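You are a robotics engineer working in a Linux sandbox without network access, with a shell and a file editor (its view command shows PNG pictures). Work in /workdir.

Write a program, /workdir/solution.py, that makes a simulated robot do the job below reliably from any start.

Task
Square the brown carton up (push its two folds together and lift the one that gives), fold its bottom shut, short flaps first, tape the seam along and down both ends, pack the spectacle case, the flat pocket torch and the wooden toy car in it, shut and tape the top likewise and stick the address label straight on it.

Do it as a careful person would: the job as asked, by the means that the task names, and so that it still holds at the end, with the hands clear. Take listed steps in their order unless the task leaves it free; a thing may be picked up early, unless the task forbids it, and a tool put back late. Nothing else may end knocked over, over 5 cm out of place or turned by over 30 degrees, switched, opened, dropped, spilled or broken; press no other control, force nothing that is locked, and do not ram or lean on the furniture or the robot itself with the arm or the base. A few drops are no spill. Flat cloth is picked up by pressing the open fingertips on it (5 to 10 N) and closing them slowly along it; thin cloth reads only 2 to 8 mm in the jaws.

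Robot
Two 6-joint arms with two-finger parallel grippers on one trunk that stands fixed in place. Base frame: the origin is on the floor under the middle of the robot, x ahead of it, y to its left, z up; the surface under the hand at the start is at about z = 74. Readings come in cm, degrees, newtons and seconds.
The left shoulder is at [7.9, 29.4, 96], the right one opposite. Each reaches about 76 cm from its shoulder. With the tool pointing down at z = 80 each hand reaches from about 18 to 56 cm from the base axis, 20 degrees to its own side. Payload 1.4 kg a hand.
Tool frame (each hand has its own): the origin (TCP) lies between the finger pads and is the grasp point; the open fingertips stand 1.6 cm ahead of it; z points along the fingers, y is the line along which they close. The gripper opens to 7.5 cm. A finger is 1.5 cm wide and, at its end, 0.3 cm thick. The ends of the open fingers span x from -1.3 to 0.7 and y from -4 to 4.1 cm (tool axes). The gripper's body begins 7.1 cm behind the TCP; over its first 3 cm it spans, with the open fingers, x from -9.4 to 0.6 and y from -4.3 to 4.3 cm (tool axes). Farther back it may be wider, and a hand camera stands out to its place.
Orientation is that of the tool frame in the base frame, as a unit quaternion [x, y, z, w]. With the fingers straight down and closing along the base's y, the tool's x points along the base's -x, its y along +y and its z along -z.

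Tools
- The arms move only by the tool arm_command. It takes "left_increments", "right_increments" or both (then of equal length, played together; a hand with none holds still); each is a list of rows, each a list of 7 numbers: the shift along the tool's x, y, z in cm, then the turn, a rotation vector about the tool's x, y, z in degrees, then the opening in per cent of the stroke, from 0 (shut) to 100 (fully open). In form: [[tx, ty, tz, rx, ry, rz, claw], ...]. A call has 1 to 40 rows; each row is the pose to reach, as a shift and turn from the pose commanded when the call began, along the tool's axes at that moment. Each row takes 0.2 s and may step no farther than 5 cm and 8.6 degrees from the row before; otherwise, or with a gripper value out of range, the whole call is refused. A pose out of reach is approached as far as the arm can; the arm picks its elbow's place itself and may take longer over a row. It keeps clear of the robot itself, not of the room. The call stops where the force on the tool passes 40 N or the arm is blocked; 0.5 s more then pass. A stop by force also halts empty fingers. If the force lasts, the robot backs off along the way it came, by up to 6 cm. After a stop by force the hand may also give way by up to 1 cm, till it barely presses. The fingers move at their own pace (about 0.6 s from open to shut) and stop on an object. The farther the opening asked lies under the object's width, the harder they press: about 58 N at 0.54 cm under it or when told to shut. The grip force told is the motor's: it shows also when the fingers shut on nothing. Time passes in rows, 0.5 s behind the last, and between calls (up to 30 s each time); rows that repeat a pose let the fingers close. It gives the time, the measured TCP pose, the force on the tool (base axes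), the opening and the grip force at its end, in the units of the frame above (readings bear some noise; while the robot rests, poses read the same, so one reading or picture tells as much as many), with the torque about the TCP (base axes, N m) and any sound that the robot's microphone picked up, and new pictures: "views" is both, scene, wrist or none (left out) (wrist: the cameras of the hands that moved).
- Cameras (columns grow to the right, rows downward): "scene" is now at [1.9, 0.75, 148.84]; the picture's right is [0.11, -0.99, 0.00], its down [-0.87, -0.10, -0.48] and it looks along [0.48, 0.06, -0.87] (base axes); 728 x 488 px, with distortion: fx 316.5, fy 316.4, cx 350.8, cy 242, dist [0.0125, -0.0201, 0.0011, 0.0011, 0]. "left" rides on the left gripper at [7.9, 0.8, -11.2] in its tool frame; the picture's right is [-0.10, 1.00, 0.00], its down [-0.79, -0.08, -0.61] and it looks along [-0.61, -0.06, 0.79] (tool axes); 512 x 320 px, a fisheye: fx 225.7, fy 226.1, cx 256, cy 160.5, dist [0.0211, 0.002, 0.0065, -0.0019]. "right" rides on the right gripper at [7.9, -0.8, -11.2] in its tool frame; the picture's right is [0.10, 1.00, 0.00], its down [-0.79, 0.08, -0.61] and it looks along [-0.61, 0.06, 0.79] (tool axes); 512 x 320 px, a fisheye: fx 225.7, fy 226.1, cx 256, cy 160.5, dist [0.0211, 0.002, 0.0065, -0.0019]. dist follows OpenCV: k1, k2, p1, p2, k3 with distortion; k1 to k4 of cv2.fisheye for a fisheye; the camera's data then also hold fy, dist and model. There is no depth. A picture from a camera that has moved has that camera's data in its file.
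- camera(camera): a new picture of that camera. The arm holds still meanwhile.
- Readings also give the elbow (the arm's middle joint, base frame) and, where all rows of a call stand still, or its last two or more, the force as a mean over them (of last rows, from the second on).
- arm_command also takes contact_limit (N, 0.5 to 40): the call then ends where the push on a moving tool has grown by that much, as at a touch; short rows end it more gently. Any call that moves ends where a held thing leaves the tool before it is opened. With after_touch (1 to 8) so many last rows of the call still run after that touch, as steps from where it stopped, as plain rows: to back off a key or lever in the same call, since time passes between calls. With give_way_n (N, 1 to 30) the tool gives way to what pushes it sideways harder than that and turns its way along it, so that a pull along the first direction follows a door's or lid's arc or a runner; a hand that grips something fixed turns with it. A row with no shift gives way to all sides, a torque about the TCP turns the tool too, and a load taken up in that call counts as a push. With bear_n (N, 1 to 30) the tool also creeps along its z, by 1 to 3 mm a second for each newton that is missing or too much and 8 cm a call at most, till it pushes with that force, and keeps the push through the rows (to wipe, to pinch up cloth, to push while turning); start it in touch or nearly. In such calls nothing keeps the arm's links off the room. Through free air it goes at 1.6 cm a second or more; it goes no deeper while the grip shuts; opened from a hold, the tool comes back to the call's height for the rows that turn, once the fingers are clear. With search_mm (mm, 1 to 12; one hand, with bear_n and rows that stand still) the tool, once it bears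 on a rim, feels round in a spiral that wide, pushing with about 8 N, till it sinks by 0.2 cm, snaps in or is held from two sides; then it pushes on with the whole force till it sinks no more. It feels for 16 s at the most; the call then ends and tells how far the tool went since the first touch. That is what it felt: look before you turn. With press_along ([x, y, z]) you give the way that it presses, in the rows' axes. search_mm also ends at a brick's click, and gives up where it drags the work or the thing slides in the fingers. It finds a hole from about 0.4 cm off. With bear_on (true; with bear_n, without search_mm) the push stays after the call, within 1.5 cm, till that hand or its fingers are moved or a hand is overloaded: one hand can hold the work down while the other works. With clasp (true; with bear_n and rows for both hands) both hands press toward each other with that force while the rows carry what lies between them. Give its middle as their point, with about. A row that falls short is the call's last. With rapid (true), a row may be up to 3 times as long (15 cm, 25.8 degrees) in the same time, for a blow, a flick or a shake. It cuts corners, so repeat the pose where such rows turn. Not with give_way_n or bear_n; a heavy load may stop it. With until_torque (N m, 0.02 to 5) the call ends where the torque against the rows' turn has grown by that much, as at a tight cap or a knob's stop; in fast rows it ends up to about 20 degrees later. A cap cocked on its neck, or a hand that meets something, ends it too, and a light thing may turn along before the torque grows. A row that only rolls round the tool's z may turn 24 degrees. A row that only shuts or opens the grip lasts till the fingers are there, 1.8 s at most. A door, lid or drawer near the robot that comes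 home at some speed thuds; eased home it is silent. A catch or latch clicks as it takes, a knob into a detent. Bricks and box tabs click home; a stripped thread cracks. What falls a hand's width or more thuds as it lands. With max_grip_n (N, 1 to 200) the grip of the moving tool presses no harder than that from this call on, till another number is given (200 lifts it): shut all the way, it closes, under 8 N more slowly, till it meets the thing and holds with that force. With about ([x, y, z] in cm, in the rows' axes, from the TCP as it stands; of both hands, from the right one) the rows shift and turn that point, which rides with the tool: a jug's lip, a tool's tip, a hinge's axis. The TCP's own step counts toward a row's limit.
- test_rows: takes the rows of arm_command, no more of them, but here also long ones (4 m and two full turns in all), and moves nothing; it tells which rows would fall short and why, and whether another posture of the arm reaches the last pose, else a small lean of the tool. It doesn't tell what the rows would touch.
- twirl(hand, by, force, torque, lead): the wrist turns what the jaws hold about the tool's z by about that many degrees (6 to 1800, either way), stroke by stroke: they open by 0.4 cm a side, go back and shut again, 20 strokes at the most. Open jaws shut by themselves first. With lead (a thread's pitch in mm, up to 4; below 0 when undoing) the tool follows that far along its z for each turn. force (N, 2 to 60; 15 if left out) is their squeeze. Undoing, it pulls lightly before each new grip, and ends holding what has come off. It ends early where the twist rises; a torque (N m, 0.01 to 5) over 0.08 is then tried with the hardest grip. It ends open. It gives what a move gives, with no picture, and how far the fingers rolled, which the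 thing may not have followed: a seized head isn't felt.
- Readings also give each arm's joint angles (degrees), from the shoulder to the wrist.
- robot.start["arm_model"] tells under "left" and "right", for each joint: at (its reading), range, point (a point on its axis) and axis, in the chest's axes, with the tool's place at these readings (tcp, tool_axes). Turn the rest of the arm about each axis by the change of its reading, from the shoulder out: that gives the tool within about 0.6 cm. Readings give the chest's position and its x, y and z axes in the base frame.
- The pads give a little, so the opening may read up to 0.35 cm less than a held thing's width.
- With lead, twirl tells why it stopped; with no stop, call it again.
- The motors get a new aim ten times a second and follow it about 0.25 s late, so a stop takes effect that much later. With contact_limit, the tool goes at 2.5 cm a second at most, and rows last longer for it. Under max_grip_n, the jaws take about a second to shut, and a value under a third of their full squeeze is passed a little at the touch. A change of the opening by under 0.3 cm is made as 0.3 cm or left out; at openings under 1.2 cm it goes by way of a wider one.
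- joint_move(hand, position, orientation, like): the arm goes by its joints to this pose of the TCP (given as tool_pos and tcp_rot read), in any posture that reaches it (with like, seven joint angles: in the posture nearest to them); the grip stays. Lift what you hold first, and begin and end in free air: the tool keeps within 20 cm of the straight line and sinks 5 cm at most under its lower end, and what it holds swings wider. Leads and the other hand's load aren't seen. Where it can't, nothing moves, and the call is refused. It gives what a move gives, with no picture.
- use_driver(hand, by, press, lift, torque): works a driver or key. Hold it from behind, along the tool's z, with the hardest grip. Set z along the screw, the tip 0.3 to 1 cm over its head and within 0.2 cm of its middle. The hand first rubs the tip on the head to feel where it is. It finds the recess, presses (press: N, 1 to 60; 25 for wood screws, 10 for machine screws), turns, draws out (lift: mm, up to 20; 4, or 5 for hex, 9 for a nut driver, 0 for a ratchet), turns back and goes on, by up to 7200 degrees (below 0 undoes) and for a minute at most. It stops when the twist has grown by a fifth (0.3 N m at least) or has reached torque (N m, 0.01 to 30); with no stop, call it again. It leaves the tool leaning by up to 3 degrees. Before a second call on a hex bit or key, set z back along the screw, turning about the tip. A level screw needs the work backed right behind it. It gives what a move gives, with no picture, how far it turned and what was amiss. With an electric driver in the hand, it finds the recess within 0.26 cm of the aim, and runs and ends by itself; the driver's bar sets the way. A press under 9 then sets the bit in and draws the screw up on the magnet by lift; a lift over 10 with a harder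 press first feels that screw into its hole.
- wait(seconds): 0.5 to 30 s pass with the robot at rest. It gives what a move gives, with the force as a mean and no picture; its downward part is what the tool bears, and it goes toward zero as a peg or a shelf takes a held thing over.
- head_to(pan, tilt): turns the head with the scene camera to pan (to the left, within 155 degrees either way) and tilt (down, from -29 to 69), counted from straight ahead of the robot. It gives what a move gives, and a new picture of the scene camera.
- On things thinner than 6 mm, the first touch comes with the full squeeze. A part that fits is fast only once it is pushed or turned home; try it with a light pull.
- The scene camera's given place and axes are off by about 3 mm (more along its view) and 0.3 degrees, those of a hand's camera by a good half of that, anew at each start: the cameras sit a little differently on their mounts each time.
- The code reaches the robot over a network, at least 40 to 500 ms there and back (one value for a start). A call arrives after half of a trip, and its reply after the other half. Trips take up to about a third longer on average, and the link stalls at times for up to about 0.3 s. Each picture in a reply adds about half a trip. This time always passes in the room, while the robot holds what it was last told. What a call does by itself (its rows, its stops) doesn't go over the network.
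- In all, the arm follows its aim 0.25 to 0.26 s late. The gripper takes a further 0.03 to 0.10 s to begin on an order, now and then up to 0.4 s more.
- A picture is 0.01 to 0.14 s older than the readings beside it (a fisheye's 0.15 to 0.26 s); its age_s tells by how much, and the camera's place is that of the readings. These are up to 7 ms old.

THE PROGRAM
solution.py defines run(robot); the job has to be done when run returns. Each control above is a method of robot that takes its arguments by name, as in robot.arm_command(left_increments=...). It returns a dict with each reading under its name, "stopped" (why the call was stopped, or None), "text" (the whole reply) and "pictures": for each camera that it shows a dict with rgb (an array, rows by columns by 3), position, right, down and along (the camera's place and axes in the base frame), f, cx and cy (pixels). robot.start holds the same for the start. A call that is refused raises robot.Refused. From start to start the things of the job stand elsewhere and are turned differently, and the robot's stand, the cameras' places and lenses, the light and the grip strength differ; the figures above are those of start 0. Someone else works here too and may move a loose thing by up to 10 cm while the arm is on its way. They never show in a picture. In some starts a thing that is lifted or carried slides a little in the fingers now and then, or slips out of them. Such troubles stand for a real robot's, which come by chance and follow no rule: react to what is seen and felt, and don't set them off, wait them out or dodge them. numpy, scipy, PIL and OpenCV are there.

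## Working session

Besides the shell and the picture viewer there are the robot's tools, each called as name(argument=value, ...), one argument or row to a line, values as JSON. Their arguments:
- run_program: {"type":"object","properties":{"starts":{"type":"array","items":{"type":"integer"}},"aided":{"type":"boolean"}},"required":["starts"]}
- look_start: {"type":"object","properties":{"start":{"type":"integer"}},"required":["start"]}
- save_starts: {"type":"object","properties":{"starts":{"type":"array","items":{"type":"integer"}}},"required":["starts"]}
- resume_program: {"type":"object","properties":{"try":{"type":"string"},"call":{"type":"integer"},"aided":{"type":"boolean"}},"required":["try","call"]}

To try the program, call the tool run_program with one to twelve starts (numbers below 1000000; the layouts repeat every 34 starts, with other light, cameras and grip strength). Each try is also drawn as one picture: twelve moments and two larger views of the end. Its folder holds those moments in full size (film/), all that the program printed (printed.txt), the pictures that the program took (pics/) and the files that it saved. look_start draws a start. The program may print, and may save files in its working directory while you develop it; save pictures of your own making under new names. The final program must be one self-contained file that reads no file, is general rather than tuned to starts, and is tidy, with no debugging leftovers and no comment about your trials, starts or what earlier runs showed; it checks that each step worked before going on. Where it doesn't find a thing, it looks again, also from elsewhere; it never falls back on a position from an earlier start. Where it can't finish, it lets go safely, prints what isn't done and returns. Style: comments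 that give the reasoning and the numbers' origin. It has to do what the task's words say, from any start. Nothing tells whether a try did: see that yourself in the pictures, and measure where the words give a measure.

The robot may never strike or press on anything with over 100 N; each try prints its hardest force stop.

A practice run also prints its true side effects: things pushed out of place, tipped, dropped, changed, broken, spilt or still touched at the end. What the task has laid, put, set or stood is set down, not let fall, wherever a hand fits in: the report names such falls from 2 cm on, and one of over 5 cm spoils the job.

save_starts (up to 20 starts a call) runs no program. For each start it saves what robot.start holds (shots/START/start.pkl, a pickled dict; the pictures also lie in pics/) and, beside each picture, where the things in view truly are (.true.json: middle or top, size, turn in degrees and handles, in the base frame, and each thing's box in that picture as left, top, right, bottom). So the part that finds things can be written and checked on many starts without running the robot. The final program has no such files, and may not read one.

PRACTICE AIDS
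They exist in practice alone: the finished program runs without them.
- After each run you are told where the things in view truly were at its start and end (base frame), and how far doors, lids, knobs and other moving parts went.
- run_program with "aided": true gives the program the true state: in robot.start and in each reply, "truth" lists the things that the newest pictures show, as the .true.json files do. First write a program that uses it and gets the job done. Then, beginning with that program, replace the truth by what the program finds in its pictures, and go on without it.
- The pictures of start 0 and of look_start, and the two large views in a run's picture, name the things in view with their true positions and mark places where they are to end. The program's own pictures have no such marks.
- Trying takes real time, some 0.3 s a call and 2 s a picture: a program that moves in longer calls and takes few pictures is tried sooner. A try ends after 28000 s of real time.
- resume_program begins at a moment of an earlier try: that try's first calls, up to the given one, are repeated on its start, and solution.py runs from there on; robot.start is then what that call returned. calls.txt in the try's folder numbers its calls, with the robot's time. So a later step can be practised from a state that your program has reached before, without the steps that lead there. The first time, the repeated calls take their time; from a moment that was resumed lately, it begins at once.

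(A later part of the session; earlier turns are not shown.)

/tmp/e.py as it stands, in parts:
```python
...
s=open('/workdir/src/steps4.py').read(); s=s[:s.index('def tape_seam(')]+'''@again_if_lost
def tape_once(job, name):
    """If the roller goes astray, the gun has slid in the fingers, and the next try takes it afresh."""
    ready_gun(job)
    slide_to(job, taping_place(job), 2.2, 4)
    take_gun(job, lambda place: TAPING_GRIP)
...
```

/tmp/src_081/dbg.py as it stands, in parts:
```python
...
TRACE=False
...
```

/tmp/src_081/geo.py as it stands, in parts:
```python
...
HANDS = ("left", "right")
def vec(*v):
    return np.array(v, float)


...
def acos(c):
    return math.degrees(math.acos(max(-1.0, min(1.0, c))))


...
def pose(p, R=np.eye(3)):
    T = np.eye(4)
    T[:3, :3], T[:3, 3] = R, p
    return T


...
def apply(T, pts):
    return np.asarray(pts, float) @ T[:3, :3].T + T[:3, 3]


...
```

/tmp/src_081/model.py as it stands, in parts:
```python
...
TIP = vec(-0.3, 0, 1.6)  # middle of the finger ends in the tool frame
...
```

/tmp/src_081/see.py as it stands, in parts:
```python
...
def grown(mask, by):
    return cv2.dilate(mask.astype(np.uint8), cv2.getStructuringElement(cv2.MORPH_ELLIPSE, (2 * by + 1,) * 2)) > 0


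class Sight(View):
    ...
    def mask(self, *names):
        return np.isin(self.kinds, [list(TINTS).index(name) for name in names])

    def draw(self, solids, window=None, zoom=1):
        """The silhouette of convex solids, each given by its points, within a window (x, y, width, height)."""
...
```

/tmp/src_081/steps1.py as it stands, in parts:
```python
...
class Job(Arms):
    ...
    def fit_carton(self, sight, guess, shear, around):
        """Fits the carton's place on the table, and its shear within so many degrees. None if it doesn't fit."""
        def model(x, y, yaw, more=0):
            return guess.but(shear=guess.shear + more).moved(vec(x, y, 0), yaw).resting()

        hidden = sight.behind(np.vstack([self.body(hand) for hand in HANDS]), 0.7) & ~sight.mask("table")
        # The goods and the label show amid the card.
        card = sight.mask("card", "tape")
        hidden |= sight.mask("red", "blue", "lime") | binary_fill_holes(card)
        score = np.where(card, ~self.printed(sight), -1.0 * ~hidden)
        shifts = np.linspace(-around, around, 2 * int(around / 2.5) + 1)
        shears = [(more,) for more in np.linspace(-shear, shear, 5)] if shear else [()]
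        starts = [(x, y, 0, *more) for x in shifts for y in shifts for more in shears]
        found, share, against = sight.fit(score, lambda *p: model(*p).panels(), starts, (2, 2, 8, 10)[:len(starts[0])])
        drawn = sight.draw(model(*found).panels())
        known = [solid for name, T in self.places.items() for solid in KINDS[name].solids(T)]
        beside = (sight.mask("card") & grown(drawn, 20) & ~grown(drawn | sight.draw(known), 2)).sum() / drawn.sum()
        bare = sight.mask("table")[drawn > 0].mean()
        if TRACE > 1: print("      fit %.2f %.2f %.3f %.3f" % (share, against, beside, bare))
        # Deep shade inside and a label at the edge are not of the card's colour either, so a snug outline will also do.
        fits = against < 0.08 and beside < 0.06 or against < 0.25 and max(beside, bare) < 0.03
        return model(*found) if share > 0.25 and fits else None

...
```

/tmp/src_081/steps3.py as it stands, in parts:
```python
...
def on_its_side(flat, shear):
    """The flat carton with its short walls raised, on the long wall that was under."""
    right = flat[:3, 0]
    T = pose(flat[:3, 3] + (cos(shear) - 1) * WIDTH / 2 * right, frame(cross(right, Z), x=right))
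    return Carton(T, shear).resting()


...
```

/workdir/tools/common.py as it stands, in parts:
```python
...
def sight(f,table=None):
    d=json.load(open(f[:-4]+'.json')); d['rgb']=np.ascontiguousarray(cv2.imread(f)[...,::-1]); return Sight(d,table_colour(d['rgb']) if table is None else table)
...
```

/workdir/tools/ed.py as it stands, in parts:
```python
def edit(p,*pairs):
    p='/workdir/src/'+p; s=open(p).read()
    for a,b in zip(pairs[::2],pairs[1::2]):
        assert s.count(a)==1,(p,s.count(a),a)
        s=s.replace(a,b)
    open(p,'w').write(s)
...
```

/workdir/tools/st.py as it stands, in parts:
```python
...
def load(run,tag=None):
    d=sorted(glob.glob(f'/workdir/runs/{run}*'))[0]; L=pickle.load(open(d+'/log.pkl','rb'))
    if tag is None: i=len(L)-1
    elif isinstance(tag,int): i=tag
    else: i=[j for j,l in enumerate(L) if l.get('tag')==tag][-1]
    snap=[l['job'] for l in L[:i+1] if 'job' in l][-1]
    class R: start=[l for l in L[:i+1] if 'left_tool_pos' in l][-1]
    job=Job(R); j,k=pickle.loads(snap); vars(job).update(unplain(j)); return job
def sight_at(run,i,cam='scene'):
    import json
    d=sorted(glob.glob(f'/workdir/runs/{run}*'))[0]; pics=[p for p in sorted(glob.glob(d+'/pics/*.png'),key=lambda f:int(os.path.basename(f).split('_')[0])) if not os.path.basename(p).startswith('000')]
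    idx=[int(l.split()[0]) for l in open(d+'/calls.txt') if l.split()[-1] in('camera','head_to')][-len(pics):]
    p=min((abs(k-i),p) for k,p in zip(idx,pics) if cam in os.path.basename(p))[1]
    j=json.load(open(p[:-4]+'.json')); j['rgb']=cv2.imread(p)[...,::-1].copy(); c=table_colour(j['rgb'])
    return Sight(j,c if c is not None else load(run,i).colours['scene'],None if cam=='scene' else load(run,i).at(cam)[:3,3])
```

```bash
cd /workdir; tools/brief 081
```

```text
-- runs/081_start39
Trouble: the carton did not open
   at #245  ['form_carton:2857', 'square_up:1724']
  plan -0.0 stand the carton up (5, 3, -65, 6.2) l own@0=0.2
#343 t565 l [ 38.5 -24.3  86.6] e [0.6 0.2 0.8] 1 F [1. 1. 4.] w 7.45  the left forearm leant on something, up to 19 N
#345 t567 l [ 41.9 -24.   85.1] e [ 0.   0.  -0.3] 1 F [ 1. -2. -2.] w 7.45  the left forearm leant on something, up to 14 N
#348 t572 l [ 38.8 -23.9  85.6] e [ 0.9  0.5 -0.1] 1 F [ 5. -4. -1.] w 7.48  the left forearm leant on something, up to 17 N
Trouble: cannot get hold of a flap
   at #349  ['form_carton:2859', 'stand_up:1834', 'grasp_flap:1766']
#350 t575 l [ 37.2 -19.8  88.2] e [ 1.4 -0.5  0.8] 1 F [ 5. -3.  4.] w 7.48  left hand out of reach, approached as far as the arm can: row 5 (row 5: the arm would meet the robot's body; shor
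#351 t576 l [ 37.2 -19.8  88.2] e [ 3.  -4.6 -1.6] 0 F [ 5. -3.  2.] w 7.48  left hand out of reach, approached as far as the arm can: row 1 (row 1: the arm would meet the robot's body; shor
#352 t577 l [ 37.2 -19.8  88.2] e [ 3.  -4.6 -1.6] 0 F [ 5. -3.  2.] w 7.48  left hand out of reach, approached as far as the arm can: row 1 (row 1: the arm would meet the robot's body; shor
#353 t578 l [ 37.2 -19.8  88.2] e [ 3.  -4.6 -1.6] 0 F [ 7. -2.  3.] w 7.48  left hand out of reach, approached as far as the arm can: row 1 (row 1: the arm would meet the robot's body; shor
#354 t587 l [  9.5  53.8 104.4] e [0.2 0.  0.5] 2 F [-0. -0. -2.] w 7.48  the left forearm leant on something, up to 24 N
  plan -0.2 stand the carton up (5, 5, -65, 6.2) l own@0=0.0
#357 t600 l [ 36.7 -23.1  86.1] e [-0.9 -0.7  0.3] 6 F [-0.  2.  1.] w 7.48 stopped in row 38 (left hand): the arm was blocked (forearm on the robot's body); the comm the left forearm leant 
Trouble: a move was stopped in row 38 (left hand): the arm was blocked (forearm on the robot's body); the commanded pose is now the measured one
   at #357  ['form_carton:2859', 'stand_up:1834', 'grasp_flap:1758', 'arrive:1752', 'travel:680']
#358 t601 l [ 33.8 -18.5  87.6] e [ 0.  -0.  -0.6] 1 F [ 1. -1. -2.] w 7.48  the left forearm leant on something, up to 5 N
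Not done: square the carton up; fold the bottom shut; tape the bottom; turn the carton over; pack the goods; fold the top shut; tape the top; stick the label on
   gapes | ends | wall misses
-- runs/081_start43
  plan -0.5 reach the carton's folds ((20, 40, 0, 0), (28, 0, 0, 0)) l own@1=0.4 r own@5=2.1
#26 t66 l [32.  -0.1 82.8] e [ 0.9  0.2 -3.1] 0 F [ 1. -2. -1.] w 0.0  left hand out of reach, approached as far as the arm can: row 4 (row 4: the arm would meet the robot's body; short by 1
#26 t66 r [ 33.3 -38.1  83.7] e [ 0.6  0.1 -2. ] 1 F [ 2.  0. -1.] w 0.0  left hand out of reach, approached as far as the arm can: row 4 (row 4: the arm would meet the robot's body; short b
  plan -0.4 reach the carton's folds ((20, 40, 0, 0), (28, 0, 0, 0)) l own@1=0.5 r tape gun@1=1.9
  plan -0.3 reach the carton's folds ((20, 40, 0, 0), (28, 0, 0, 0)) l own@0=0.6 r tape gun@1=0.8
#99 t227 l [33.5 -6.3 77.1] e [-0.   6.9 -5.1] 23 F [-1.  2.  1.] w 0.0 stopped in row 3 (left hand): the arm was blocked (hand on something outside); the command stopped in row 3 (left hand
#99 t227 r [ 36.7 -43.3  77. ] e [ 2.1 -6.7 -7. ] 21 F [ 1. -0.  1.] w 0.0 stopped in row 3 (left hand): the arm was blocked (hand on something outside); the command stopped in row 3 (left h
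#100 t228 l [32.1 -4.  82.2] e [ 0.9 -0.7 -1.9] 3 F [ 1. -1. -1.] w 0.0  left hand out of reach, approached as far as the arm can: row 4 (row 4: the arm would meet the robot's body; short by
#100 t228 r [ 35.2 -45.1  82.5] e [ 0.4  1.2 -1.5] 5 F [ 0.  1. -1.] w 0.0  left hand out of reach, approached as far as the arm can: row 4 (row 4: the arm would meet the robot's body; short
  plan -0.1 move the wooden toy car () left [25. 12.]
Trouble: cannot find the wooden toy car
   at #143  ['form_carton:2857', 'square_up:1707', 'make_room:1442', 'move_good:1361', 'take_good:1311', 'take:1240', 'search:1131']
Trouble: cannot find the wooden toy car
   at #148  ['take_stock:2897', 'search:1131']
Trouble: cannot find the wooden toy car
   at #153  ['take_stock:2897', 'search:1131']
Not done: square the carton up; fold the bottom shut; tape the bottom; turn the carton over; pack the goods; fold the top shut; tape the top; stick the label on
   gapes | ends | wall misses
-- runs/081_start46
  plan -10.7 reach the carton's folds ((28, 0, 0, 0), (20, 0, 0, 0)) l label@7=1.1 r own@5=-2.6
Trouble: found no way to reach the carton's folds
   at #33  ['form_carton:2857', 'square_up:1713', 'open_carton:1637']
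  plan -10.7 reach the carton's folds ((28, 0, 0, 0), (20, 0, 0, 0)) l label@7=1.1 r own@5=-2.6
Trouble: found no way to reach the carton's folds
   at #36  ['form_carton:2857', 'square_up:1713', 'open_carton:1637']
  plan -10.7 reach the carton's folds ((28, 10, 0, 0), (20, 0, 0, 0)) l own@0=-0.0 r own@5=-2.6
Trouble: found no way to reach the carton's folds
   at #39  ['form_carton:2857', 'square_up:1713', 'open_carton:1637']
Not done: square the carton up; fold the bottom shut; tape the bottom; turn the carton over; pack the goods; fold the top shut; tape the top; stick the label on
   gapes | ends | wall misses
-- runs/081_start55
  !! margin 259 left -1.2 [-33.  66. -70.  71. -43. -32.] draw_tape
  !! margin 280 left -3.6 [-31.  68. -76.  77. -45. -31.] tape_once
#280 t572 l [44.3 -8.8 97.4] e [-0.1  0.2 -0.9] 1 F [-0.  1.  0.] w 0.0  left hand out of reach, approached as far as the arm can: row 8 (row 8: the arm can't take that pose from this postur
   label -0.2 -0.2 -2.8 0.54 0.02 true yaw -2 tilt 2 z[84.5, 86.1]
   label -0.1 0.3 0.4 0.59 0.0 true yaw 1 tilt 2 z[84.5, 86.1]
   label 0.5 0.3 0.8 0.65 0.0 true yaw 0 tilt 0 z[84.5, 84.6]
The carton is packed, taped and labelled.
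   gapes 0.13 0.12 | ends 273:4/0/0 276:6/0/1 599:4/0/1 | wall misses
-- runs/081_start56
  plan -0.1 reach the carton's folds ((28, 40, 0, 3), (28, 0, 0, 3)) l label@7=0.8 r q3=74@0=2.8
  plan -0.2 stand the carton up (25, 4, -65, 6.2) l own@0=0.5
  plan -0.1 move the spectacle case () right [34. -6.]
  plan -0.4 move the spectacle case () right [34. -6.]
  plan -0.4 move the spectacle case () right [34. -6.]
  plan -0.3 move the spectacle case () right [34. -6.]
  plan -0.4 move the spectacle case () right [34. -6.]
  plan -0.3 move the spectacle case () right [34. -6.]
  plan -0.4 move the spectacle case () right [34. -6.]
  plan -0.4 move the spectacle case () right [34. -6.]
  plan -0.3 move the spectacle case () right [34. -6.]
  plan -0.3 move the spectacle case () right [34. -6.]
  plan -0.5 move the spectacle case () right [34. -6.]
  plan -0.3 move the spectacle case () right [34. -6.]
  plan -0.4 move the spectacle case () right [34. -6.]
  plan -1.3 move the spectacle case () right [31. -9.]
  plan -0.5 move the spectacle case () right [31. -9.]
Trouble: cannot reach the spectacle case
   at #584  ['pack:2688', 'pack_good:2655', 'take_good:1311', 'take:1236', 'grip:2646']
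  plan -0.3 move the spectacle case () right [31. -9.]
  plan -0.5 move the spectacle case () right [31. -9.]
  plan -0.3 move the spectacle case () right [31. -9.]
  plan -0.3 move the spectacle case () right [31. -9.]
  plan -0.3 move the spectacle case () right [31. -9.]
  plan -0.3 move the spectacle case () right [31. -9.]
  plan -0.5 move the spectacle case () right [31. -9.]
  plan -0.3 move the spectacle case () right [31. -9.]
  plan -0.2 move the spectacle case () right [31. -9.]
  plan -0.2 move the spectacle case () right [31. -9.]
  plan -0.1 move the spectacle case () right [31. -9.]
  plan -0.3 move the spectacle case () right [31. -9.]
  plan -0.2 move the spectacle case () right [31. -9.]
  plan -0.2 move the spectacle case () right [31. -9.]
  plan -0.2 move the spectacle case () right [31. -9.]
Trouble: cannot reach the spectacle case
   at #813  ['pack:2688', 'pack_good:2655', 'take_good:1311', 'take:1236', 'grip:2646']
  plan -0.3 move the spectacle case () right [31. -9.]
  plan -0.2 move the spectacle case () right [31. -9.]
  plan -0.3 move the spectacle case () right [31. -9.]
  plan -0.3 move the spectacle case () right [31. -9.]
  plan -0.3 move the spectacle case () right [31. -9.]
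  plan -0.4 move the spectacle case () right [31. -9.]
  plan -0.3 move the spectacle case () right [31. -9.]
  plan -0.3 move the spectacle case () right [31. -9.]
  plan -0.2 move the spectacle case () right [31. -9.]
  plan -0.1 move the spectacle case () right [31. -9.]
  plan -0.1 move the spectacle case () right [31. -9.]
  plan -0.2 move the spectacle case () right [31. -9.]
#1037 t1911 r [29.9  6.2 81.1] e [-0.2  0.1 -0.2] 0 F [-0.  1. -0.] w 0.32 stopped in row 3 (right hand): the held thing left the tool; the commanded pose is now the stopped in row 3 (right 
  !! margin 1117 left -1.4 [-55.  59.  29. -89.  -4.  80.] fold_long_flap
#1117 t2104 l [ 41.  -13.9  87.6] e [ 0.1 -0.3  2.6] 5 F [-0.  1.  7.] w 0.26  left hand out of reach, approached as far as the arm can: row 1 (row 1: joint 4 at its end (1 is at the shoulde
  !! margin 1129 left -2.1 [-54.  55.  30. -90.  -4.  72.] finish_long_flap
#1163 t2171 l [ 38.1 -20.5  91.7] e [ 0.6 -0.6  0.8] 3 F [1. 0. 2.] w 5.54  left hand out of reach, approached as far as the arm can: row 1 (row 1: the arm can't take that pose from this pos
  plan -0.5 take a long flap by its end (9.0, 90) l work3/ball8@3=1.0
Trouble: the carton does not stay in place
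   at #1168  ['shut_end:2283', 'shut_near_flap:2263', 'pinch_long_flap:2100', 'grasp_flap:1758', 'arrive:1754']
  plan -0.5 take a long flap by its end (9.0, 90) l own@1=0.5
  plan -0.4 reach the label (1, -30, 30, 20) l reach@2=1.4
   label 0.4 1.7 -1.6 0.64 0.0 true yaw 1 tilt 0 z[84.5, 85.9]
   label -0.0 0.3 2.6 0.6 0.0 true yaw 1 tilt 0 z[84.5, 86.0]
   label -0.2 0.2 1.1 0.57 0.0 true yaw 2 tilt 0 z[84.5, 86.0]
#1365 t2550 l [ 34.6 -30.4  88.4] e [ 0.6 -0.7  2.4] 6 F [2. 0. 1.] w 1.25  left hand out of reach, approached as far as the arm can: row 1 (row 1: the arm can't take that pose from this pos
   label -0.5 0.8 0.9 0.54 0.0 true yaw 2 tilt 0 z[84.5, 84.5]
The carton is packed, taped and labelled.
   gapes 0.08 0.05 | ends 292:4/0/1 1303:4/0/1 | wall misses
-- runs/081_start57
  plan -0.0 stand the carton up (25, 6, -65, 6.2) l work6/ball23@8=0.7
Trouble: cannot get hold of the tape gun
   at #102  ['shut_end:2270', 'ready_gun:1434', 'move_gun:1406', 'take_gun:1381', 'take:1258']
  plan -0.5 hold the short flaps (8, 20, 2) r mate@1=0.1
   label -0.5 0.2 -1.4 0.53 0.0 true yaw -2 tilt 0 z[84.4, 85.9]
   label -0.7 0.3 -1.3 0.52 0.0 true yaw -2 tilt 0 z[84.5, 84.5]
The carton is packed, taped and labelled.
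   gapes 0.09 0.10 | ends 288:4/0/1 633:4/0/1 | wall misses
-- runs/081_start58
  !! margin 263 left -1.4 [-30.  65. -73.  77. -46. -29.] tape_once
  !! margin 270 left -1.2 [-27.  63. -71.  77. -44. -28.] park
  plan -0.3 move the flat pocket torch () left [40.  0.]
  plan -0.5 hold the short flaps (8, 0, 3) r mate@1=-0.1
   label -0.5 0.7 1.1 0.54 0.0 true yaw 0 tilt 1 z[84.5, 85.9]
   carton not seen
Trouble: lost sight of the carton
   at #670  ['stick_label:2843', 'see_again:1729']
   carton not seen
Trouble: lost sight of the carton
   at #704  ['stick_label:2843', 'see_again:1729']
   carton not seen
Trouble: lost sight of the carton
   at #737  ['stick_label:2843', 'see_again:1729']
Not done: stick the label on
   gapes 0.14 0.11 | ends 259:4/0/1 609:4/0/1 | wall misses
-- runs/081_start59
  plan -1.8 slide the carton ((25, 0, 0, 0), (15, 10, 0, 0)) l label@5=-1.4 r reach@0=2.0
  plan -0.4 hold the short flaps (8, 20, 2) r mate@1=0.1
#398 t822 r [40.8 -0.4 92.1] e [-1.2 23.8 -5.5] 72 F [-2. -2. -1.] w 2.25 stopped in row 6 (right hand): the held thing left the tool; the commanded pose is now the stopped in row 6 (right h
#558 t1159 l [ 39.2 -14.7  86.9] e [0.2 0.4 1.8] 4 F [3. 1. 5.] w 0.27  left hand out of reach, approached as far as the arm can: row 1 (row 1: joint 4 at its end (1 is at the shoulder); sho
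  !! margin 571 left -1.0 [-56.  55.  31. -89.  -4.  72.] finish_long_flap
  plan -0.1 take a long flap by its end (9.0, 86) l work3/ball8@3=0.1
   label -0.4 0.1 -1.2 0.55 0.0 true yaw 0 tilt 0 z[84.4, 85.9]
   label -0.7 0.2 -0.4 0.51 0.0 true yaw 0 tilt 0 z[84.5, 84.5]
The carton is packed, taped and labelled.
   gapes 0.11 0.07 | ends 315:4/0/1 695:4/0/1 | wall misses
-- runs/081_start60
  !! margin 284 left -1.9 [-32.  67. -76.  74. -44. -31.] tape_once
  !! margin 292 left -1.4 [-28.  65. -74.  75. -43. -30.] park
  plan -0.1 reach the label (-1, -30, 30, 20) l work1/ball40@0=1.7
   label 0.3 0.3 1.5 0.63 0.0 true yaw 2 tilt 1 z[84.5, 86.1]
   label 0.4 0.4 0.7 0.64 0.0 true yaw 1 tilt 0 z[84.5, 84.5]
The carton is packed, taped and labelled.
   gapes 0.13 0.10 | ends 280:4/0/1 614:4/0/1 | wall misses
-- runs/081_start61
  plan -0.0 stand the carton up (25, 6, -65, 6.2) l work6/ball23@10=0.7
  plan -0.8 hold the short flaps (8, 10, 3) r work7/ball36@3=-0.5
   label -0.5 -0.4 0.8 0.54 0.0 true yaw 0 tilt 1 z[84.5, 85.9]
   label -0.4 -0.2 0.1 0.55 0.0 true yaw 0 tilt 0 z[84.5, 84.5]
The carton is packed, taped and labelled.
   gapes 0.09 0.08 | ends 257:4/0/0 260:6/0/1 611:4/0/1 | wall misses
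-- runs/081_start62
  plan -0.3 hold the short flaps (8, 20, 2) r mate@1=0.3
  plan -0.4 hold the carton for the tape (7, 20, -110, -90) l mate@5=1.3
   label 0.1 -0.2 -2.7 0.58 0.02 true yaw -2 tilt 2 z[84.6, 86.2]
   label -0.0 0.2 2.7 0.59 0.0 true yaw 2 tilt 2 z[84.6, 86.2]
   label -0.0 -0.2 -1.9 0.59 0.0 true yaw -1 tilt 2 z[84.6, 86.3]
   label 1.7 -0.4 -2.4 0.78 0.0 true yaw -1 tilt 0 z[84.6, 84.7]
#686 t1492 r [ 35.4 -70.   82.1] e [-0.2 -0.2 -0.4] 0 F [0. 1. 0.] w 0.0 stopped in row 4 (right hand): the held thing left the tool; the commanded pose is now the stopped in row 4 (right ha
#698 t1511 r [ 42.1 -61.   81.1] e [-2.6 -4.3  0. ] 3 F [ 0. -1.  0.] w 0.0 stopped in row 5 (right hand): the held thing left the tool; the commanded pose is now the stopped in row 5 (right
The carton is packed, taped and labelled.
   gapes 0.24 0.13 | ends 262:4/0/0 265:6/0/1 610:4/0/0 613:6/0/1 | wall misses
-- runs/081_start63
  plan -0.5 hold the short flaps (8, 20, 2) r mate@1=0.1
   carton not seen
Trouble: lost sight of the carton
   at #621  ['stick_label:2810', 'lay_label:2789', 'see_again:1729']
   carton not seen
Trouble: lost sight of the carton
   at #632  ['stick_label:2810', 'lay_label:2789', 'see_again:1729']
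   carton not seen
Trouble: lost sight of the carton
   at #643  ['stick_label:2810', 'lay_label:2789', 'see_again:1729']
  plan -3.6 move the tape gun (0, 10, -26, -1, 0, 0) r carton@0=-2.7
Trouble: found no way to move the tape gun
   at #645  ['return_gun:1457', 'move_gun:1406', 'take_gun:1381', 'take:1236', 'noted:1379', 'plan:1403']
  plan -3.0 move the tape gun (0, 10, -26, -1, 0, 0) r carton@0=-2.2
Trouble: found no way to move the tape gun
   at #648  ['return_gun:1457', 'move_gun:1406', 'take_gun:1381', 'take:1236', 'noted:1379', 'plan:1403']
  plan -2.9 move the tape gun (0, 10, -26, -1, 0, 0) r carton@0=-2.1
  plan -0.8 move the tape gun (0, 0, -26, -1, 0, 0) r reach@0=0.1
  plan -5.5 move the tape gun (0, 30, -26, -1, 0, 0) r carton@0=-4.6
Trouble: found no way to move the tape gun
   at #657  ['return_gun:1457', 'move_gun:1406', 'take_gun:1381', 'take:1236', 'noted:1379', 'plan:1403']
Not done: stick the label on; lay the tape gun back
   gapes 0.09 0.09 | ends 262:4/0/1 593:4/0/1 | wall misses
```

```bash
cd /workdir; cat tools/st.py; cat tools/pic.py | head -30; ./py tools/pic.py 081_start58 665 -c 1 -s 1 >/dev/null; cp /tmp/m.png /tmp/a.png; ./py tools/pic.py 081_start63 616 -c 1 -s 1 > /dev/null; cp /tmp/m.png /tmp/b.png; ./py -c "
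import cv2,numpy as np
a,b=cv2.imread('/tmp/a.png'),cv2.imread('/tmp/b.png'); print(a.shape,b.shape); cv2.imwrite('/tmp/m.png',np.hstack([a,b]))"; sed -n 1,58p src/see.py
```

```text
# exec(open('tools/st.py').read()); job=load('063','lay_gun_down')
import pickle,glob
exec(open('/workdir/solution.py').read().split("RESUME='")[0].split("RESUME=b")[0])
def load(run,tag=None):
    d=sorted(glob.glob(f'/workdir/runs/{run}*'))[0]; L=pickle.load(open(d+'/log.pkl','rb'))
    if tag is None: i=len(L)-1
    elif isinstance(tag,int): i=tag
    else: i=[j for j,l in enumerate(L) if l.get('tag')==tag][-1]
    snap=[l['job'] for l in L[:i+1] if 'job' in l][-1]
    class R: start=[l for l in L[:i+1] if 'left_tool_pos' in l][-1]
    job=Job(R); j,k=pickle.loads(snap); vars(job).update(unplain(j)); return job
def sight_at(run,i,cam='scene'):
    import json
    d=sorted(glob.glob(f'/workdir/runs/{run}*'))[0]; pics=[p for p in sorted(glob.glob(d+'/pics/*.png'),key=lambda f:int(os.path.basename(f).split('_')[0])) if not os.path.basename(p).startswith('000')]
    idx=[int(l.split()[0]) for l in open(d+'/calls.txt') if l.split()[-1] in('camera','head_to')][-len(pics):]
    p=min((abs(k-i),p) for k,p in zip(idx,pics) if cam in os.path.basename(p))[1]
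    j=json.load(open(p[:-4]+'.json')); j['rgb']=cv2.imread(p)[...,::-1].copy(); c=table_colour(j['rgb'])
    return Sight(j,c if c is not None else load(run,i).colours['scene'],None if cam=='scene' else load(run,i).at(cam)[:3,3])
# ./py tools/pic.py RUN_startN i j ... [-c cols] [-s scale] [-z 1 = no crop]: pictures of these log entries -> /tmp/m.png
import sys,glob,os,cv2
sys.path.insert(0,'/workdir/tools')
from mont import mont
a=sys.argv[1:]; opt={}
for k in('-c','-s','-z'):
    if k in a: i=a.index(k); opt[k]=float(a[i+1]); del a[i:i+2]
files=[];labs=[]
for w in a:
    if 'start' in w:
        d='/workdir/runs/'+w; run=w
        pics=sorted(glob.glob(d+'/pics/*.png'),key=lambda f:int(os.path.basename(f).split('_')[0])); pics=[p for p in pics if not os.path.basename(p).startswith('000')]
        idx=[int(l.split()[0]) for l in open(d+'/calls.txt') if l.split()[-1] in('camera','head_to')][-len(pics):]
        if os.path.exists(d+'/offset'): idx=[i-int(open(d+'/offset').read()) for i in idx]
        continue
    k=min(range(len(idx)),key=lambda k:abs(idx[k]-int(w))); im=cv2.imread(pics[k])
    if not opt.get('-z'): im=im[30:330,230:550] if 'scene' in pics[k] else im[10:310,96:416]
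    files.append(im); labs.append(f'{run} #{idx[k]}')
mont(files,'/tmp/m.png',int(opt.get('-c',3)),opt.get('-s',1.6),None,labs)
(300, 320, 3) (300, 320, 3)


# ---------------------------------------------------------------- seeing
# Colours as log(red / green) and log(blue / green), less those of the table. That cancels the
# light and the camera's cast: what is left varies by about 0.03.
TINTS = {"table": (0, 0), "card": (0.4, -0.16), "tape": (0.6, -0.5), "red": (0.98, 0.28), "blue": (-0.22, 0.55),
         "lime": (-0.6, -0.5), "grey": (0.17, 0.17), "floor": (0.7, 0)}


def log_colours(rgb):
    c = np.log(cv2.GaussianBlur(rgb, (0, 0), 0.8).astype(np.float32) + 4)
    return np.dstack([c[..., 0] - c[..., 1], c[..., 2] - c[..., 1], c[..., 1]])


def table_colour(rgb):
    """The colour of the dull green table, or None if hardly any of it shows."""
    c = log_colours(rgb)
    green = (np.abs(c[..., 0] + 0.18) < 0.15) & (np.abs(c[..., 1] + 0.3) < 0.2)
    return np.median(c[green], 0) if green.mean() > 0.03 else None


def corners(block):
    return apply(block.T, np.array(list(itertools.product((-1, 1), repeat=3))) * block.half)


def prism(T, outline, low, high):
    """The points of an outline in the xy plane of T, at two heights."""
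    return apply(T, [[x, y, z] for x, y in outline for z in (low, high)])


def oblong(length, width, round_by=0.0):
    return [(i * (length / 2 - a), j * (width / 2 - b)) for i in (-1, 1) for j in (-1, 1)
            for a, b in ((round_by, 0), (0, round_by))]


def circle(x, y, radius):
    return [(x + radius * cos(a), y + radius * sin(a)) for a in range(0, 360, 20)]


def lying(x, y, yaw):
    return pose([x, y, TABLE], rot(Z, yaw))


def grown(mask, by):
    return cv2.dilate(mask.astype(np.uint8), cv2.getStructuringElement(cv2.MORPH_ELLIPSE, (2 * by + 1,) * 2)) > 0


class Sight(View):
    """A view whose pixels are sorted by colour. Things are found by fitting their outlines to these."""

    def __init__(self, pic, table, tcp=None):
        super().__init__(pic)
        self.tcp = tcp  # of the hand that carries the camera
        c = log_colours(self.rgb) - table
        self.light = c[..., 2]
        self.kinds = np.argmin([np.hypot(c[..., 0] - a, c[..., 1] - b) for a, b in TINTS.values()], 0)
        # The fingers are so dark that their tint means nothing.
        self.kinds[self.light < -2.0] = list(TINTS).index("grey")
```

View /tmp/m.png

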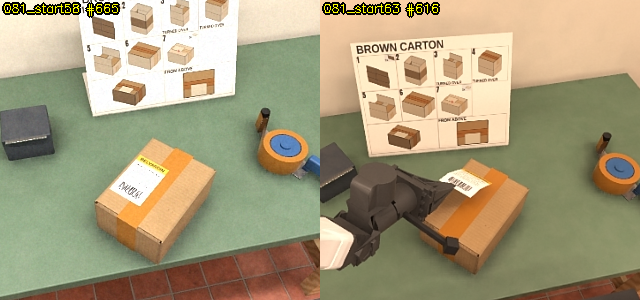

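```bash
cd /workdir; grep -n "not seen" -B3 runs/081_start39/printed.txt | cut -c1-150 | head -30; cat > tools/fitdbg.py <<'E'
# ./py tools/fitdbg.py RUN i [shear] ... : colour classes and fit
import sys
exec(open('/workdir/tools/st.py').read()); TRACE=2
ims=[]
for a in sys.argv[1:]:
    run,i,*sh=a.split(':'); i=int(i); job=load(run,i); s=sight_at(run,i)
    guess=on_its_side(job.places['carton'],25) if 'carton' in job.places else job.carton
    got=[]; _f=s.fit
    def f(*a):
        r=_f(*a); got.append((a[1](*r[0]),r[0])); return r
    s.fit=f
    K=job.fit_carton(s,guess,23 if 'carton' in job.places else int(sh[0]) if sh else 0,1.5); print(a,got[0][1],K is not None)
    pal=np.array([(60,120,60),(90,150,200),(0,120,255),(0,0,255),(255,0,0),(0,255,0),(170,170,170),(60,40,140)],np.uint8)
    d=s.draw(got[0][0]); e=(d>0)&grown(d==0,1); x,y,w,h=cv2.boundingRect(d); cx,cy=x+w//2,y+h//2
    col=[]
    for im in(s.rgb[...,::-1].copy(),pal[s.kinds]):
        im[e]=(255,255,255); im=cv2.copyMakeBorder(im,100,100,100,100,0); col.append(cv2.resize(im[cy+10:cy+190,cx:cx+200],None,fx=1.7,fy=1.7,interpolation=cv2.INTER_NEAREST))
    ims.append(np.vstack(col))
cv2.imwrite('/tmp/m.png',np.hstack(ims))
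E
./py tools/fitdbg.py 081_start58:665 081_start63:616 081_start39:$(grep -m1 -B3 "not seen" runs/081_start39/printed.txt | grep -o "#[0-9]*" | tail -1 | tr -d '#'); grep -n "" runs/081_start39/printed.txt | sed -n 1,30p | cut -c1-150; grep -n "camera\|head_to" runs/081_start39/calls.txt | head -20 | tr '\n' ' '
```

```text
      fit 0.81 0.17 0.011 0.035
081_start58:665 [ 0.3 -0.2  0.2] False
      fit 0.79 0.03 0.000 0.031
081_start63:616 [ 0.1  0.  -0.6] True
1:== survey #3 t9 cpu1
2:== moved spectacle case #22 t52 cpu2
3:== moved wooden toy car #37 t80 cpu3
4:   seen [ 52.6 -22.8  75. ] -87 5 moved [-0.4  1.7] err [ 0.7 -0.3 -0. ] -1 true shear [2.0] tilt 0
5:   seen [ 52.5 -21.7  75. ] -87 5 moved [-0.2  0.4] err [ 0.7 -0.3 -0. ] -1 true shear [2.0] tilt 0
6:   seen [ 52.4 -20.5  75. ] -86 5 moved [-0.2  0.6] err [ 0.6 -0.3 -0. ] -1 true shear [2.0] tilt 0
7:   seen [ 52.4 -20.7  75. ] -86 5 moved [-0.1 -0.9] err [ 0.7 -0.3 -0. ] -1 true shear [2.0] tilt 0
8:   seen [ 52.5 -20.4  75. ] -86 5 moved [-0.1 -0.3] err [ 0.7 -0.3 -0. ] 0 true shear [2.0] tilt 0
9:   seen [ 52.6 -20.9  75. ] -87 5 moved [ 0.1 -1.1] err [ 0.7 -0.3 -0. ] -1 true shear [2.0] tilt 0
10:   seen [ 52.8 -21.9  75.1] -87 5 moved [ 0.1 -1.5] err [ 0.7 -0.2 -0. ] -1 true shear [2.0] tilt 0
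11:Trouble: the carton did not open
12:   at #245  ['form_carton:2857', 'square_up:1724']
13:   seen [ 52.9 -21.9  75. ] -87 5 moved [-0.1 -0.5] err [ 0.7 -0.2 -0. ] -1 true shear [] tilt 0
14:== take_stock #248 t401 cpu11
15:   seen [ 52.8 -20.7  75. ] -87 5 moved [-0.2  0.6] err [ 0.7 -0.4 -0. ] -1 true shear [2.0] tilt 0
16:   seen [ 53.2 -19.9  79.9] -83 44 moved [0.3 0.2] err [ 0.7 -0.3 -0. ] 0 true shear [45.1] tilt 0
17:== square_up #313 t511 cpu14
18:   seen [ 53.3 -19.9  79.9] -83 44 moved [ 0.1 -0. ] err [ 0.8 -0.3 -0. ] 0 true shear [45.1] tilt 0
19:   seen [ 53.3 -19.9  79.9] -84 44 moved [-0.   0.1] err [ 0.8 -0.3 -0. ] -1 true shear [45.1] tilt 0
20:   seen [ 53.3 -19.9  79.8] -83 43 moved [ 0.  -0.1] err [ 0.8 -0.2 -0. ] 0 true shear [45.1] tilt 0
21:   seen [ 53.4 -19.9  79.9] -83 44 moved [0.1 0.1] err [ 0.9 -0.3 -0. ] 0 true shear [46.0] tilt 0
22:   seen [ 53.4 -19.9  79.8] -83 43 moved [ 0.1 -0.1] err [ 0.9 -0.2 -0. ] 0 true shear [46.0] tilt 0
23:   seen [ 53.4 -19.9  79.8] -83 43 moved [-0. -0.] err [ 0.9 -0.2 -0. ] 0 true shear [46.0] tilt 0
24:   seen [ 53.4 -19.8  79.9] -83 44 moved [-0.   0.1] err [ 0.9 -0.2 -0. ] 0 true shear [46.0] tilt 0
25:   seen [ 53.3 -19.8  80. ] -83 44 moved [-0.1 -0. ] err [ 0.8 -0.3 -0. ] 0 true shear [45.9] tilt 0
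26:  plan -0.0 stand the carton up (5, 3, -65, 6.2) l own@0=0.2
27:#343 t565 l [ 38.5 -24.3  86.6] e [0.6 0.2 0.8] 1 F [1. 1. 4.] w 7.45  the left forearm leant on something, up to 19 N
28:   seen [ 53.4 -19.9  79.9] -83 44 moved [ 0.1 -0.1] err [ 0.9 -0.3 -0. ] 0 true shear [45.9] tilt 0
29:#345 t567 l [ 41.9 -24.   85.1] e [ 0.   0.  -0.3] 1 F [ 1. -2. -2.] w 7.45  the left forearm leant on something, up to 14 N
30:#348 t572 l [ 38.8 -23.9  85.6] e [ 0.9  0.5 -0.1] 1 F [ 5. -4. -1.] w 7.48  the left forearm leant on something, up to 17 N
3:3 8.7 s head_to 5:5 16.3 s camera 7:7 23.0 s camera 9:9 29.7 s camera 15:15 39.4 s camera 22:22 52.4 s camera 24:24 58.3 s camera 30:30 68.1 s camera 37:37 80.3 s camera 40:40 90.6 s camera 65:65 116.4 s camera 68:68 126.9 s camera 71:71 137.9 s camera 96:96 163.8 s camera 99:99 174.2 s camera 102:102 184.7 s camera 127:127 210.8 s camera 130:130 221.2 s camera 133:133 231.7 s camera 156:156 256.7 s camera Traceback (most recent call last):
  File "/workdir/tools/fitdbg.py", line 6, in <module>
    run,i,*sh=a.split(':'); i=int(i); job=load(run,i); s=sight_at(run,i)
                              ~~~^^^
ValueError: invalid literal for int() with base 10: ''
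```

```bash
cd /workdir; python3 - <<'E'
exec(open('/workdir/tools/ed.py').read())
edit('steps1.py','''        hidden |= sight.mask("red", "blue", "lime") | binary_fill_holes(card)
''','''        hidden |= sight.mask("red", "blue", "lime") | binary_fill_holes(card)
        if self.label_grip or self.label_laid:
            hidden |= grown(sight.mask("grey") & (sight.light > 0.1), 2) & ~sight.mask("table")
''','''        # Deep shade inside and a label at the edge are not of the card's colour either, so a snug outline will also do.
        fits = against < 0.08 and beside < 0.06 or against < 0.25 and max(beside, bare) < 0.03
''','''        # Deep shade inside is not of the card's colour either, so a snug outline will also do.
        fits = against < 0.08 and beside < 0.06 or against < 0.25 and beside + bare < 0.06
''')
E
./build e40; ./py tools/fitdbg.py 081_start58:665 081_start63:620; cat tools/lg.py | head -20; ./py tools/lg.py 081_start39 38 66 | cut -c1-200
```

```text
      fit 0.81 0.02 0.011 0.033
081_start58:665 [ 0.3 -0.1  0.1] True
      fit 0.79 0.03 0.000 0.033
081_start63:620 [ 0.1 -0.4 -0.4] True
# ./py tools/lg.py RUN [i j]: tips, tool z, commands and forces of a run's log
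import sys,pickle,glob,numpy as np
exec(open('/workdir/src/geo.py').read()); TIP=vec(-0.3,0,1.6); np.set_printoptions(precision=1,suppress=True,linewidth=200)
L=pickle.load(open((glob.glob(f'/workdir/runs/{sys.argv[1]}*')[0] if '_start' not in sys.argv[1] else f'/workdir/runs/{sys.argv[1]}')+'/log.pkl','rb'))
a,b=(int(sys.argv[2]),int(sys.argv[3])) if len(sys.argv)>3 else (0,len(L))
for i in range(a,min(b+1,len(L))):
    r=L[i]
    for h in HANDS:
        if h+'_cmd' in r:
            T=pose(r[h+'_tool_pos'],Rot.from_quat(r[h+'_tcp_rot']).as_matrix()); C=r[h+'_cmd']; z=T[:3,2]
            print(i,f"t{r['t']:.0f}",h[0],'tip',apply(T,TIP),'lag',apply(T,TIP)-apply(C,TIP),'az %.0f p %.0f'%(bearing(z),90-acos(-z[2])),'y',T[:3,1],'F',np.round(r[h+'_ft_force']),'w',r[h+'_grip_width'],r.get('tag',''))
38 t86 l tip [51.6 -3.4 80.2] lag [0.  0.1 0. ] az -68 p 61 y [-0.1  0.9 -0.5] F [-5.  1.  0.] w 0.0 
39 t90 r tip [ 54.5 -47.   80.3] lag [-0.  -0.   0.1] az 43 p 43 y [-0.1  0.8  0.6] F [-3.  3.  1.] w 0.0 
41 t93 l tip [51.4 -3.5 75.9] lag [-0.1  0.   0.1] az -68 p 60 y [-0.1  0.9 -0.5] F [-0.  1.  1.] w 0.0 
41 t93 r tip [ 54.5 -46.9  75.9] lag [-0.  -0.   0.2] az 43 p 43 y [-0.1  0.8  0.6] F [0. 0. 1.] w 0.0 
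42 t94 l tip [51.4 -3.4 75.5] lag [-0.1  0.1  0.1] az -68 p 60 y [-0.1  0.9 -0.5] F [ 0. -2.  1.] w 0.0 
42 t94 r tip [ 54.5 -46.9  75.5] lag [-0.1 -0.   0.1] az 43 p 43 y [-0.1  0.8  0.6] F [-3.  2.  1.] w 0.0 
43 t95 l tip [51.4 -3.4 75.2] lag [-0.1  0.1  0. ] az -68 p 60 y [-0.1  0.9 -0.5] F [-3.  2.  0.] w 0.0 
43 t95 r tip [ 54.5 -46.9  75.2] lag [-0.1  0.   0.1] az 43 p 43 y [-0.1  0.8  0.6] F [-0.  0.  1.] w 0.0 
44 t96 l tip [51.5 -3.4 74.9] lag [-0.   0.   0.1] az -68 p 60 y [-0.1  0.9 -0.5] F [ 0. -0.  1.] w 0.0 
44 t96 r tip [ 54.5 -46.9  74.9] lag [-0.1  0.   0. ] az 44 p 43 y [-0.1  0.8  0.6] F [-2.  2.  0.] w 0.0 
45 t96 l tip [51.4 -3.5 74.7] lag [-0.1  0.   0.1] az -68 p 60 y [-0.1  0.9 -0.5] F [-1. -0.  1.] w 0.0 
45 t96 r tip [ 54.5 -47.   74.7] lag [-0.  -0.1  0.1] az 43 p 43 y [-0.1  0.8  0.6] F [-1.  1.  0.] w 0.0 
46 t98 l tip [51.4 -3.4 74.4] lag [-0.1  0.1  0.2] az -68 p 60 y [-0.1  0.9 -0.5] F [ 0. -0.  1.] w 0.0 
46 t98 r tip [ 54.5 -46.9  74.5] lag [-0.  -0.   0.2] az 43 p 43 y [-0.1  0.8  0.6] F [-1.  1.  2.] w 0.0 
47 t98 l tip [51.4 -3.4 74. ] lag [-0.1  0.1  0. ] az -68 p 61 y [-0.1  0.9 -0.5] F [-2.  1.  0.] w 0.0 
47 t98 r tip [ 54.6 -46.8  74.4] lag [0.  0.1 0.5] az 44 p 42 y [-0.1  0.8  0.6] F [-2.  0.  5.] w 0.0 
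48 t100 l tip [51.4 -3.4 73.8] lag [-0.1  0.1  0.1] az -68 p 61 y [-0.1  0.9 -0.5] F [-2.  1.  2.] w 0.0 
48 t100 r tip [ 54.6 -46.7  74.4] lag [0.  0.2 0.8] az 44 p 41 y [-0.1  0.8  0.6] F [-5. -0.  6.] w 0.0 
49 t100 l tip [51.4 -3.4 73.4] lag [-0.1  0.1  0.1] az -68 p 61 y [-0.1  0.9 -0.5] F [-1.  0.  0.] w 0.0 
50 t101 l tip [51.4 -3.4 73.2] lag [-0.1  0.1  0.1] az -68 p 61 y [-0.1  0.9 -0.5] F [-2.  1.  0.] w 0.0 
51 t102 l tip [51.5 -3.4 72.9] lag [-0.   0.1  0.2] az -68 p 60 y [-0.1  0.9 -0.5] F [0. 1. 1.] w 0.0 
52 t103 l tip [51.5 -3.4 73.5] lag [-0.   0.1 -0.2] az -68 p 60 y [-0.1  0.9 -0.5] F [ 2. -2. -2.] w 0.0 
52 t103 r tip [ 54.6 -46.8  74.6] lag [ 0.1  0.1 -0. ] az 44 p 41 y [-0.1  0.8  0.6] F [ 1. -0.  0.] w 0.0 
53 t105 l tip [51.7 -3.9 73.8] lag [0.1 0.1 0.2] az -68 p 60 y [-0.1  0.9 -0.5] F [-2.  2.  1.] w 0.0 
53 t105 r tip [ 54.5 -46.3  75.6] lag [ 0.   0.1 -0.2] az 44 p 42 y [-0.1  0.8  0.6] F [ 2. -2. -1.] w 0.0 
54 t106 l tip [51.6 -4.3 73.3] lag [-0.   0.1  0.1] az -68 p 60 y [-0.1  0.9 -0.5] F [-3.  2.  1.] w 0.0 
54 t106 r tip [ 54.4 -45.9  75.6] lag [-0.1  0.1 -0.2] az 44 p 42 y [-0.1  0.8  0.6] F [ 4. -3. -1.] w 0.0 
55 t106 l tip [51.6 -4.8 73.3] lag [-0.   0.   0.1] az -68 p 60 y [-0.1  0.9 -0.5] F [-2.  2.  1.] w 0.0 
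55 t106 r tip [ 54.3 -45.5  75.4] lag [-0.1  0.1 -0.2] az 44 p 42 y [-0.1  0.8  0.6] F [ 2. -2. -0.] w 0.0 
56 t108 l tip [51.7 -5.2 73.3] lag [0.  0.  0.2] az -68 p 60 y [-0.1  0.9 -0.5] F [-3.  0.  0.] w 0.0 
56 t108 r tip [ 54.4 -45.1  75.5] lag [-0.   0.  -0.2] az 44 p 42 y [-0.1  0.8  0.6] F [ 2. -2. -1.] w 0.0 
57 t108 l tip [51.8 -5.7 73.3] lag [ 0.  -0.   0.2] az -68 p 60 y [-0.1  0.9 -0.5] F [-3.  2.  1.] w 0.0 
57 t108 r tip [ 54.3 -44.6  75.5] lag [-0.   0.1 -0.2] az 44 p 42 y [-0.1  0.8  0.6] F [ 3. -3. -0.] w 0.0 
58 t110 l tip [51.8 -6.2 73.3] lag [ 0.  -0.   0.2] az -68 p 60 y [-0.1  0.9 -0.5] F [-3.  1.  0.] w 0.0 
58 t110 r tip [ 54.2 -44.2  75.5] lag [-0.1  0.1 -0.2] az 44 p 42 y [-0.1  0.8  0.6] F [ 2. -2. -2.] w 0.0 
59 t110 l tip [51.8 -6.6 73.3] lag [-0.   0.   0.2] az -68 p 60 y [-0.1  0.9 -0.5] F [-2.  1.  1.] w 0.0 
59 t110 r tip [ 54.2 -43.7  75.5] lag [-0.1  0.1 -0.2] az 44 p 42 y [-0.1  0.8  0.6] F [ 2. -3. -0.] w 0.0 
60 t111 l tip [51.9 -7.1 73.3] lag [ 0.1 -0.   0.2] az -68 p 60 y [-0.1  0.9 -0.5] F [-4.  2. -0.] w 0.0 
60 t111 r tip [ 54.2 -43.4  75.5] lag [-0.1 -0.  -0.2] az 44 p 43 y [-0.1  0.8  0.6] F [ 2. -2. -1.] w 0.0 
61 t112 l tip [51.9 -7.4 73.3] lag [0.  0.  0.2] az -68 p 60 y [-0.1  0.9 -0.5] F [-3.  3.  1.] w 0.0 
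61 t112 r tip [ 54.2 -42.9  75.5] lag [-0.  -0.  -0.3] az 44 p 43 y [-0.1  0.8  0.6] F [ 2. -2. -1.] w 0.0 
62 t113 l tip [52.  -7.9 73.3] lag [ 0.1 -0.   0.2] az -68 p 60 y [-0.1  0.9 -0.5] F [ 1. -0. -0.] w 0.0 
62 t113 r tip [ 54.2 -42.4  75.5] lag [-0.1  0.  -0.2] az 44 p 43 y [-0.1  0.8  0.6] F [ 2. -3. -1.] w 0.0 
63 t114 l tip [51.9 -8.4 73.3] lag [-0.  -0.   0.1] az -68 p 60 y [-0.1  0.9 -0.5] F [-3.  2.  1.] w 0.0 
63 t114 r tip [ 54.1 -42.   75.5] lag [-0.1 -0.  -0.2] az 44 p 43 y [-0.1  0.8  0.6] F [ 2. -2. -1.] w 0.0 
64 t116 l tip [49.3 -5.3 79.6] lag [-0.3  0.1 -0.5] az -69 p 61 y [-0.1  0.9 -0.5] F [-2.  1. -1.] w 0.0 
64 t116 r tip [ 52.3 -45.   82.5] lag [-0.  -0.  -0.3] az 43 p 43 y [-0.1  0.8  0.6] F [ 3. -1.  0.] w 0.0 
66 t123 l tip [  9.5  54.5 102.5] lag [0.1 0.1 0.2] az 80 p 80 y [-1.   0.1 -0. ] F [0. 1. 1.] w 0.0 
```

```bash
cd /workdir; ./py tools/lg.py 081_start39 250 312 | grep " l tip" | cut -c1-100 | awk 'NR>=9 && NR<=16 || NR>=38 && NR<=46'; ./py - <<'E'
# felt table heights over all recent runs
import pickle,glob,numpy as np
exec(open('/workdir/src/geo.py').read()); TIP=vec(-0.3,0,1.6)
for f in sorted(glob.glob('/workdir/runs/0[78]*_start*/log.pkl')):
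    if f.split('/')[3][:3] not in('079','080','081'): continue
    L=pickle.load(open(f,'rb')); lo={h:99 for h in HANDS}; pit={}
    n=0
    for i,r in enumerate(L):
        if r.get('tag')=='square_up': break
        for h in HANDS:
            if h+'_cmd' in r and r[h+'_grip_width']<.1:
                T=pose(r[h+'_tool_pos'],Rot.from_quat(r[h+'_tcp_rot']).as_matrix()); z=apply(T,TIP)[2]
                if z<lo[h] and np.hypot(*r[h+'_ft_force'][:2])<9: lo[h]=z; pit[h]=round(90-acos(-T[2,2]))
    print(f.split('/')[3][4:],*['%.1f@%s'%(lo[h]-74,pit.get(h)) for h in HANDS],end=' | ')
E
```

```text
260 t424 l tip [51.3 -0.3 73.4] lag [-0.   0.2 -0. ] az -68 p 61 y [-0.2  0.9 -0.5] F [-1.  0. -0.] 
261 t425 l tip [51.3 -0.3 73.1] lag [ 0.   0.2 -0. ] az -68 p 61 y [-0.2  0.9 -0.5] F [-0.  0.  1.] 
262 t426 l tip [51.3 -0.3 72.8] lag [0.  0.2 0. ] az -67 p 61 y [-0.2  0.9 -0.5] F [-0.  1.  1.] w 0
263 t427 l tip [51.3 -0.3 73.4] lag [-0.   0.1 -0.4] az -68 p 61 y [-0.2  0.9 -0.5] F [ 0. -0. -1.] 
264 t428 l tip [51.5 -0.8 73.5] lag [0.1 0.1 0. ] az -67 p 60 y [-0.1  0.9 -0.5] F [-2.  0.  2.] w 0
265 t429 l tip [51.3 -1.  73.1] lag [-0.1  0.2 -0.1] az -68 p 61 y [-0.2  0.9 -0.5] F [-2.  1.  1.] 
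266 t430 l tip [51.5 -1.6 73.3] lag [0.  0.1 0.1] az -68 p 60 y [-0.1  0.9 -0.5] F [-3.  1.  2.] w 0
267 t431 l tip [51.5 -2.1 73.2] lag [0.  0.1 0.1] az -68 p 60 y [-0.1  0.9 -0.5] F [-2.  2. -0.] w 0
294 t475 l tip [51.4  0.9 72.7] lag [ 0.   0.2 -0. ] az -59 p 67 y [-0.2  0.9 -0.4] F [-2.  0.  1.] 
295 t476 l tip [51.4  0.8 73.4] lag [-0.   0.1 -0.4] az -59 p 67 y [-0.2  0.9 -0.4] F [ 0. -0. -1.] 
296 t477 l tip [51.3  0.4 73.4] lag [0.1 0.1 0. ] az -60 p 68 y [-0.2  0.9 -0.4] F [-3.  2.  1.] w 0
297 t478 l tip [51.2  0.2 73. ] lag [-0.1  0.2 -0.1] az -60 p 68 y [-0.2  0.9 -0.4] F [-2.  1.  1.] 
298 t479 l tip [51.4 -0.4 73.1] lag [0.1 0.1 0. ] az -60 p 67 y [-0.2  0.9 -0.4] F [-4.  1.  1.] w 0
299 t480 l tip [51.4 -0.7 73. ] lag [ 0.   0.2 -0. ] az -60 p 68 y [-0.2  0.9 -0.4] F [-3.  3.  1.] 
300 t481 l tip [51.4 -1.2 73. ] lag [ 0.   0.2 -0.1] az -60 p 68 y [-0.2  0.9 -0.4] F [-3.  2.  1.] 
301 t482 l tip [51.3 -1.3 73. ] lag [-0.1  0.5 -0.1] az -59 p 68 y [-0.2  0.9 -0.4] F [-2.  3.  2.] 
302 t483 l tip [51.3 -1.4 73. ] lag [-0.2  0.8 -0.2] az -59 p 69 y [-0.2  0.9 -0.3] F [-5.  4.  1.] 
start0 1.0@42 -0.6@61 | start11 0.9@41 -0.1@61 | start13 0.5@54 0.6@45 | start14 -0.5@60 0.2@60 | start2 1.8@45 -0.2@61 | start20 0.8@55 0.7@45 | start3 -0.0@46 0.0@68 | start6 0.9@46 0.6@60 | start7 0.8@72 -0.2@62 | start8 0.9@60 0.3@62 | start1 0.5@43 0.6@49 | start10 0.7@45 -0.3@61 | start15 0.1@41 0.1@53 | start16 0.5@42 0.5@59 | start17 0.6@57 -0.3@60 | start18 0.1@61 0.6@44 | start19 0.2@60 -0.2@62 | start4 1.4@46 0.4@60 | start39 -1.6@54 0.2@49 | start43 1.8@46 0.6@62 | start46 25.0@None 25.0@None | start55 0.7@56 0.0@75 | start56 1.5@48 -0.1@61 | start57 1.2@46 0.3@61 | start58 0.3@60 0.3@62 | start59 1.0@65 -0.1@62 | start60 0.6@42 0.8@45 | start61 0.3@42 0.4@67 | start62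 1.1@43 0.3@62 | start63 0.5@43 0.3@62 | 
```

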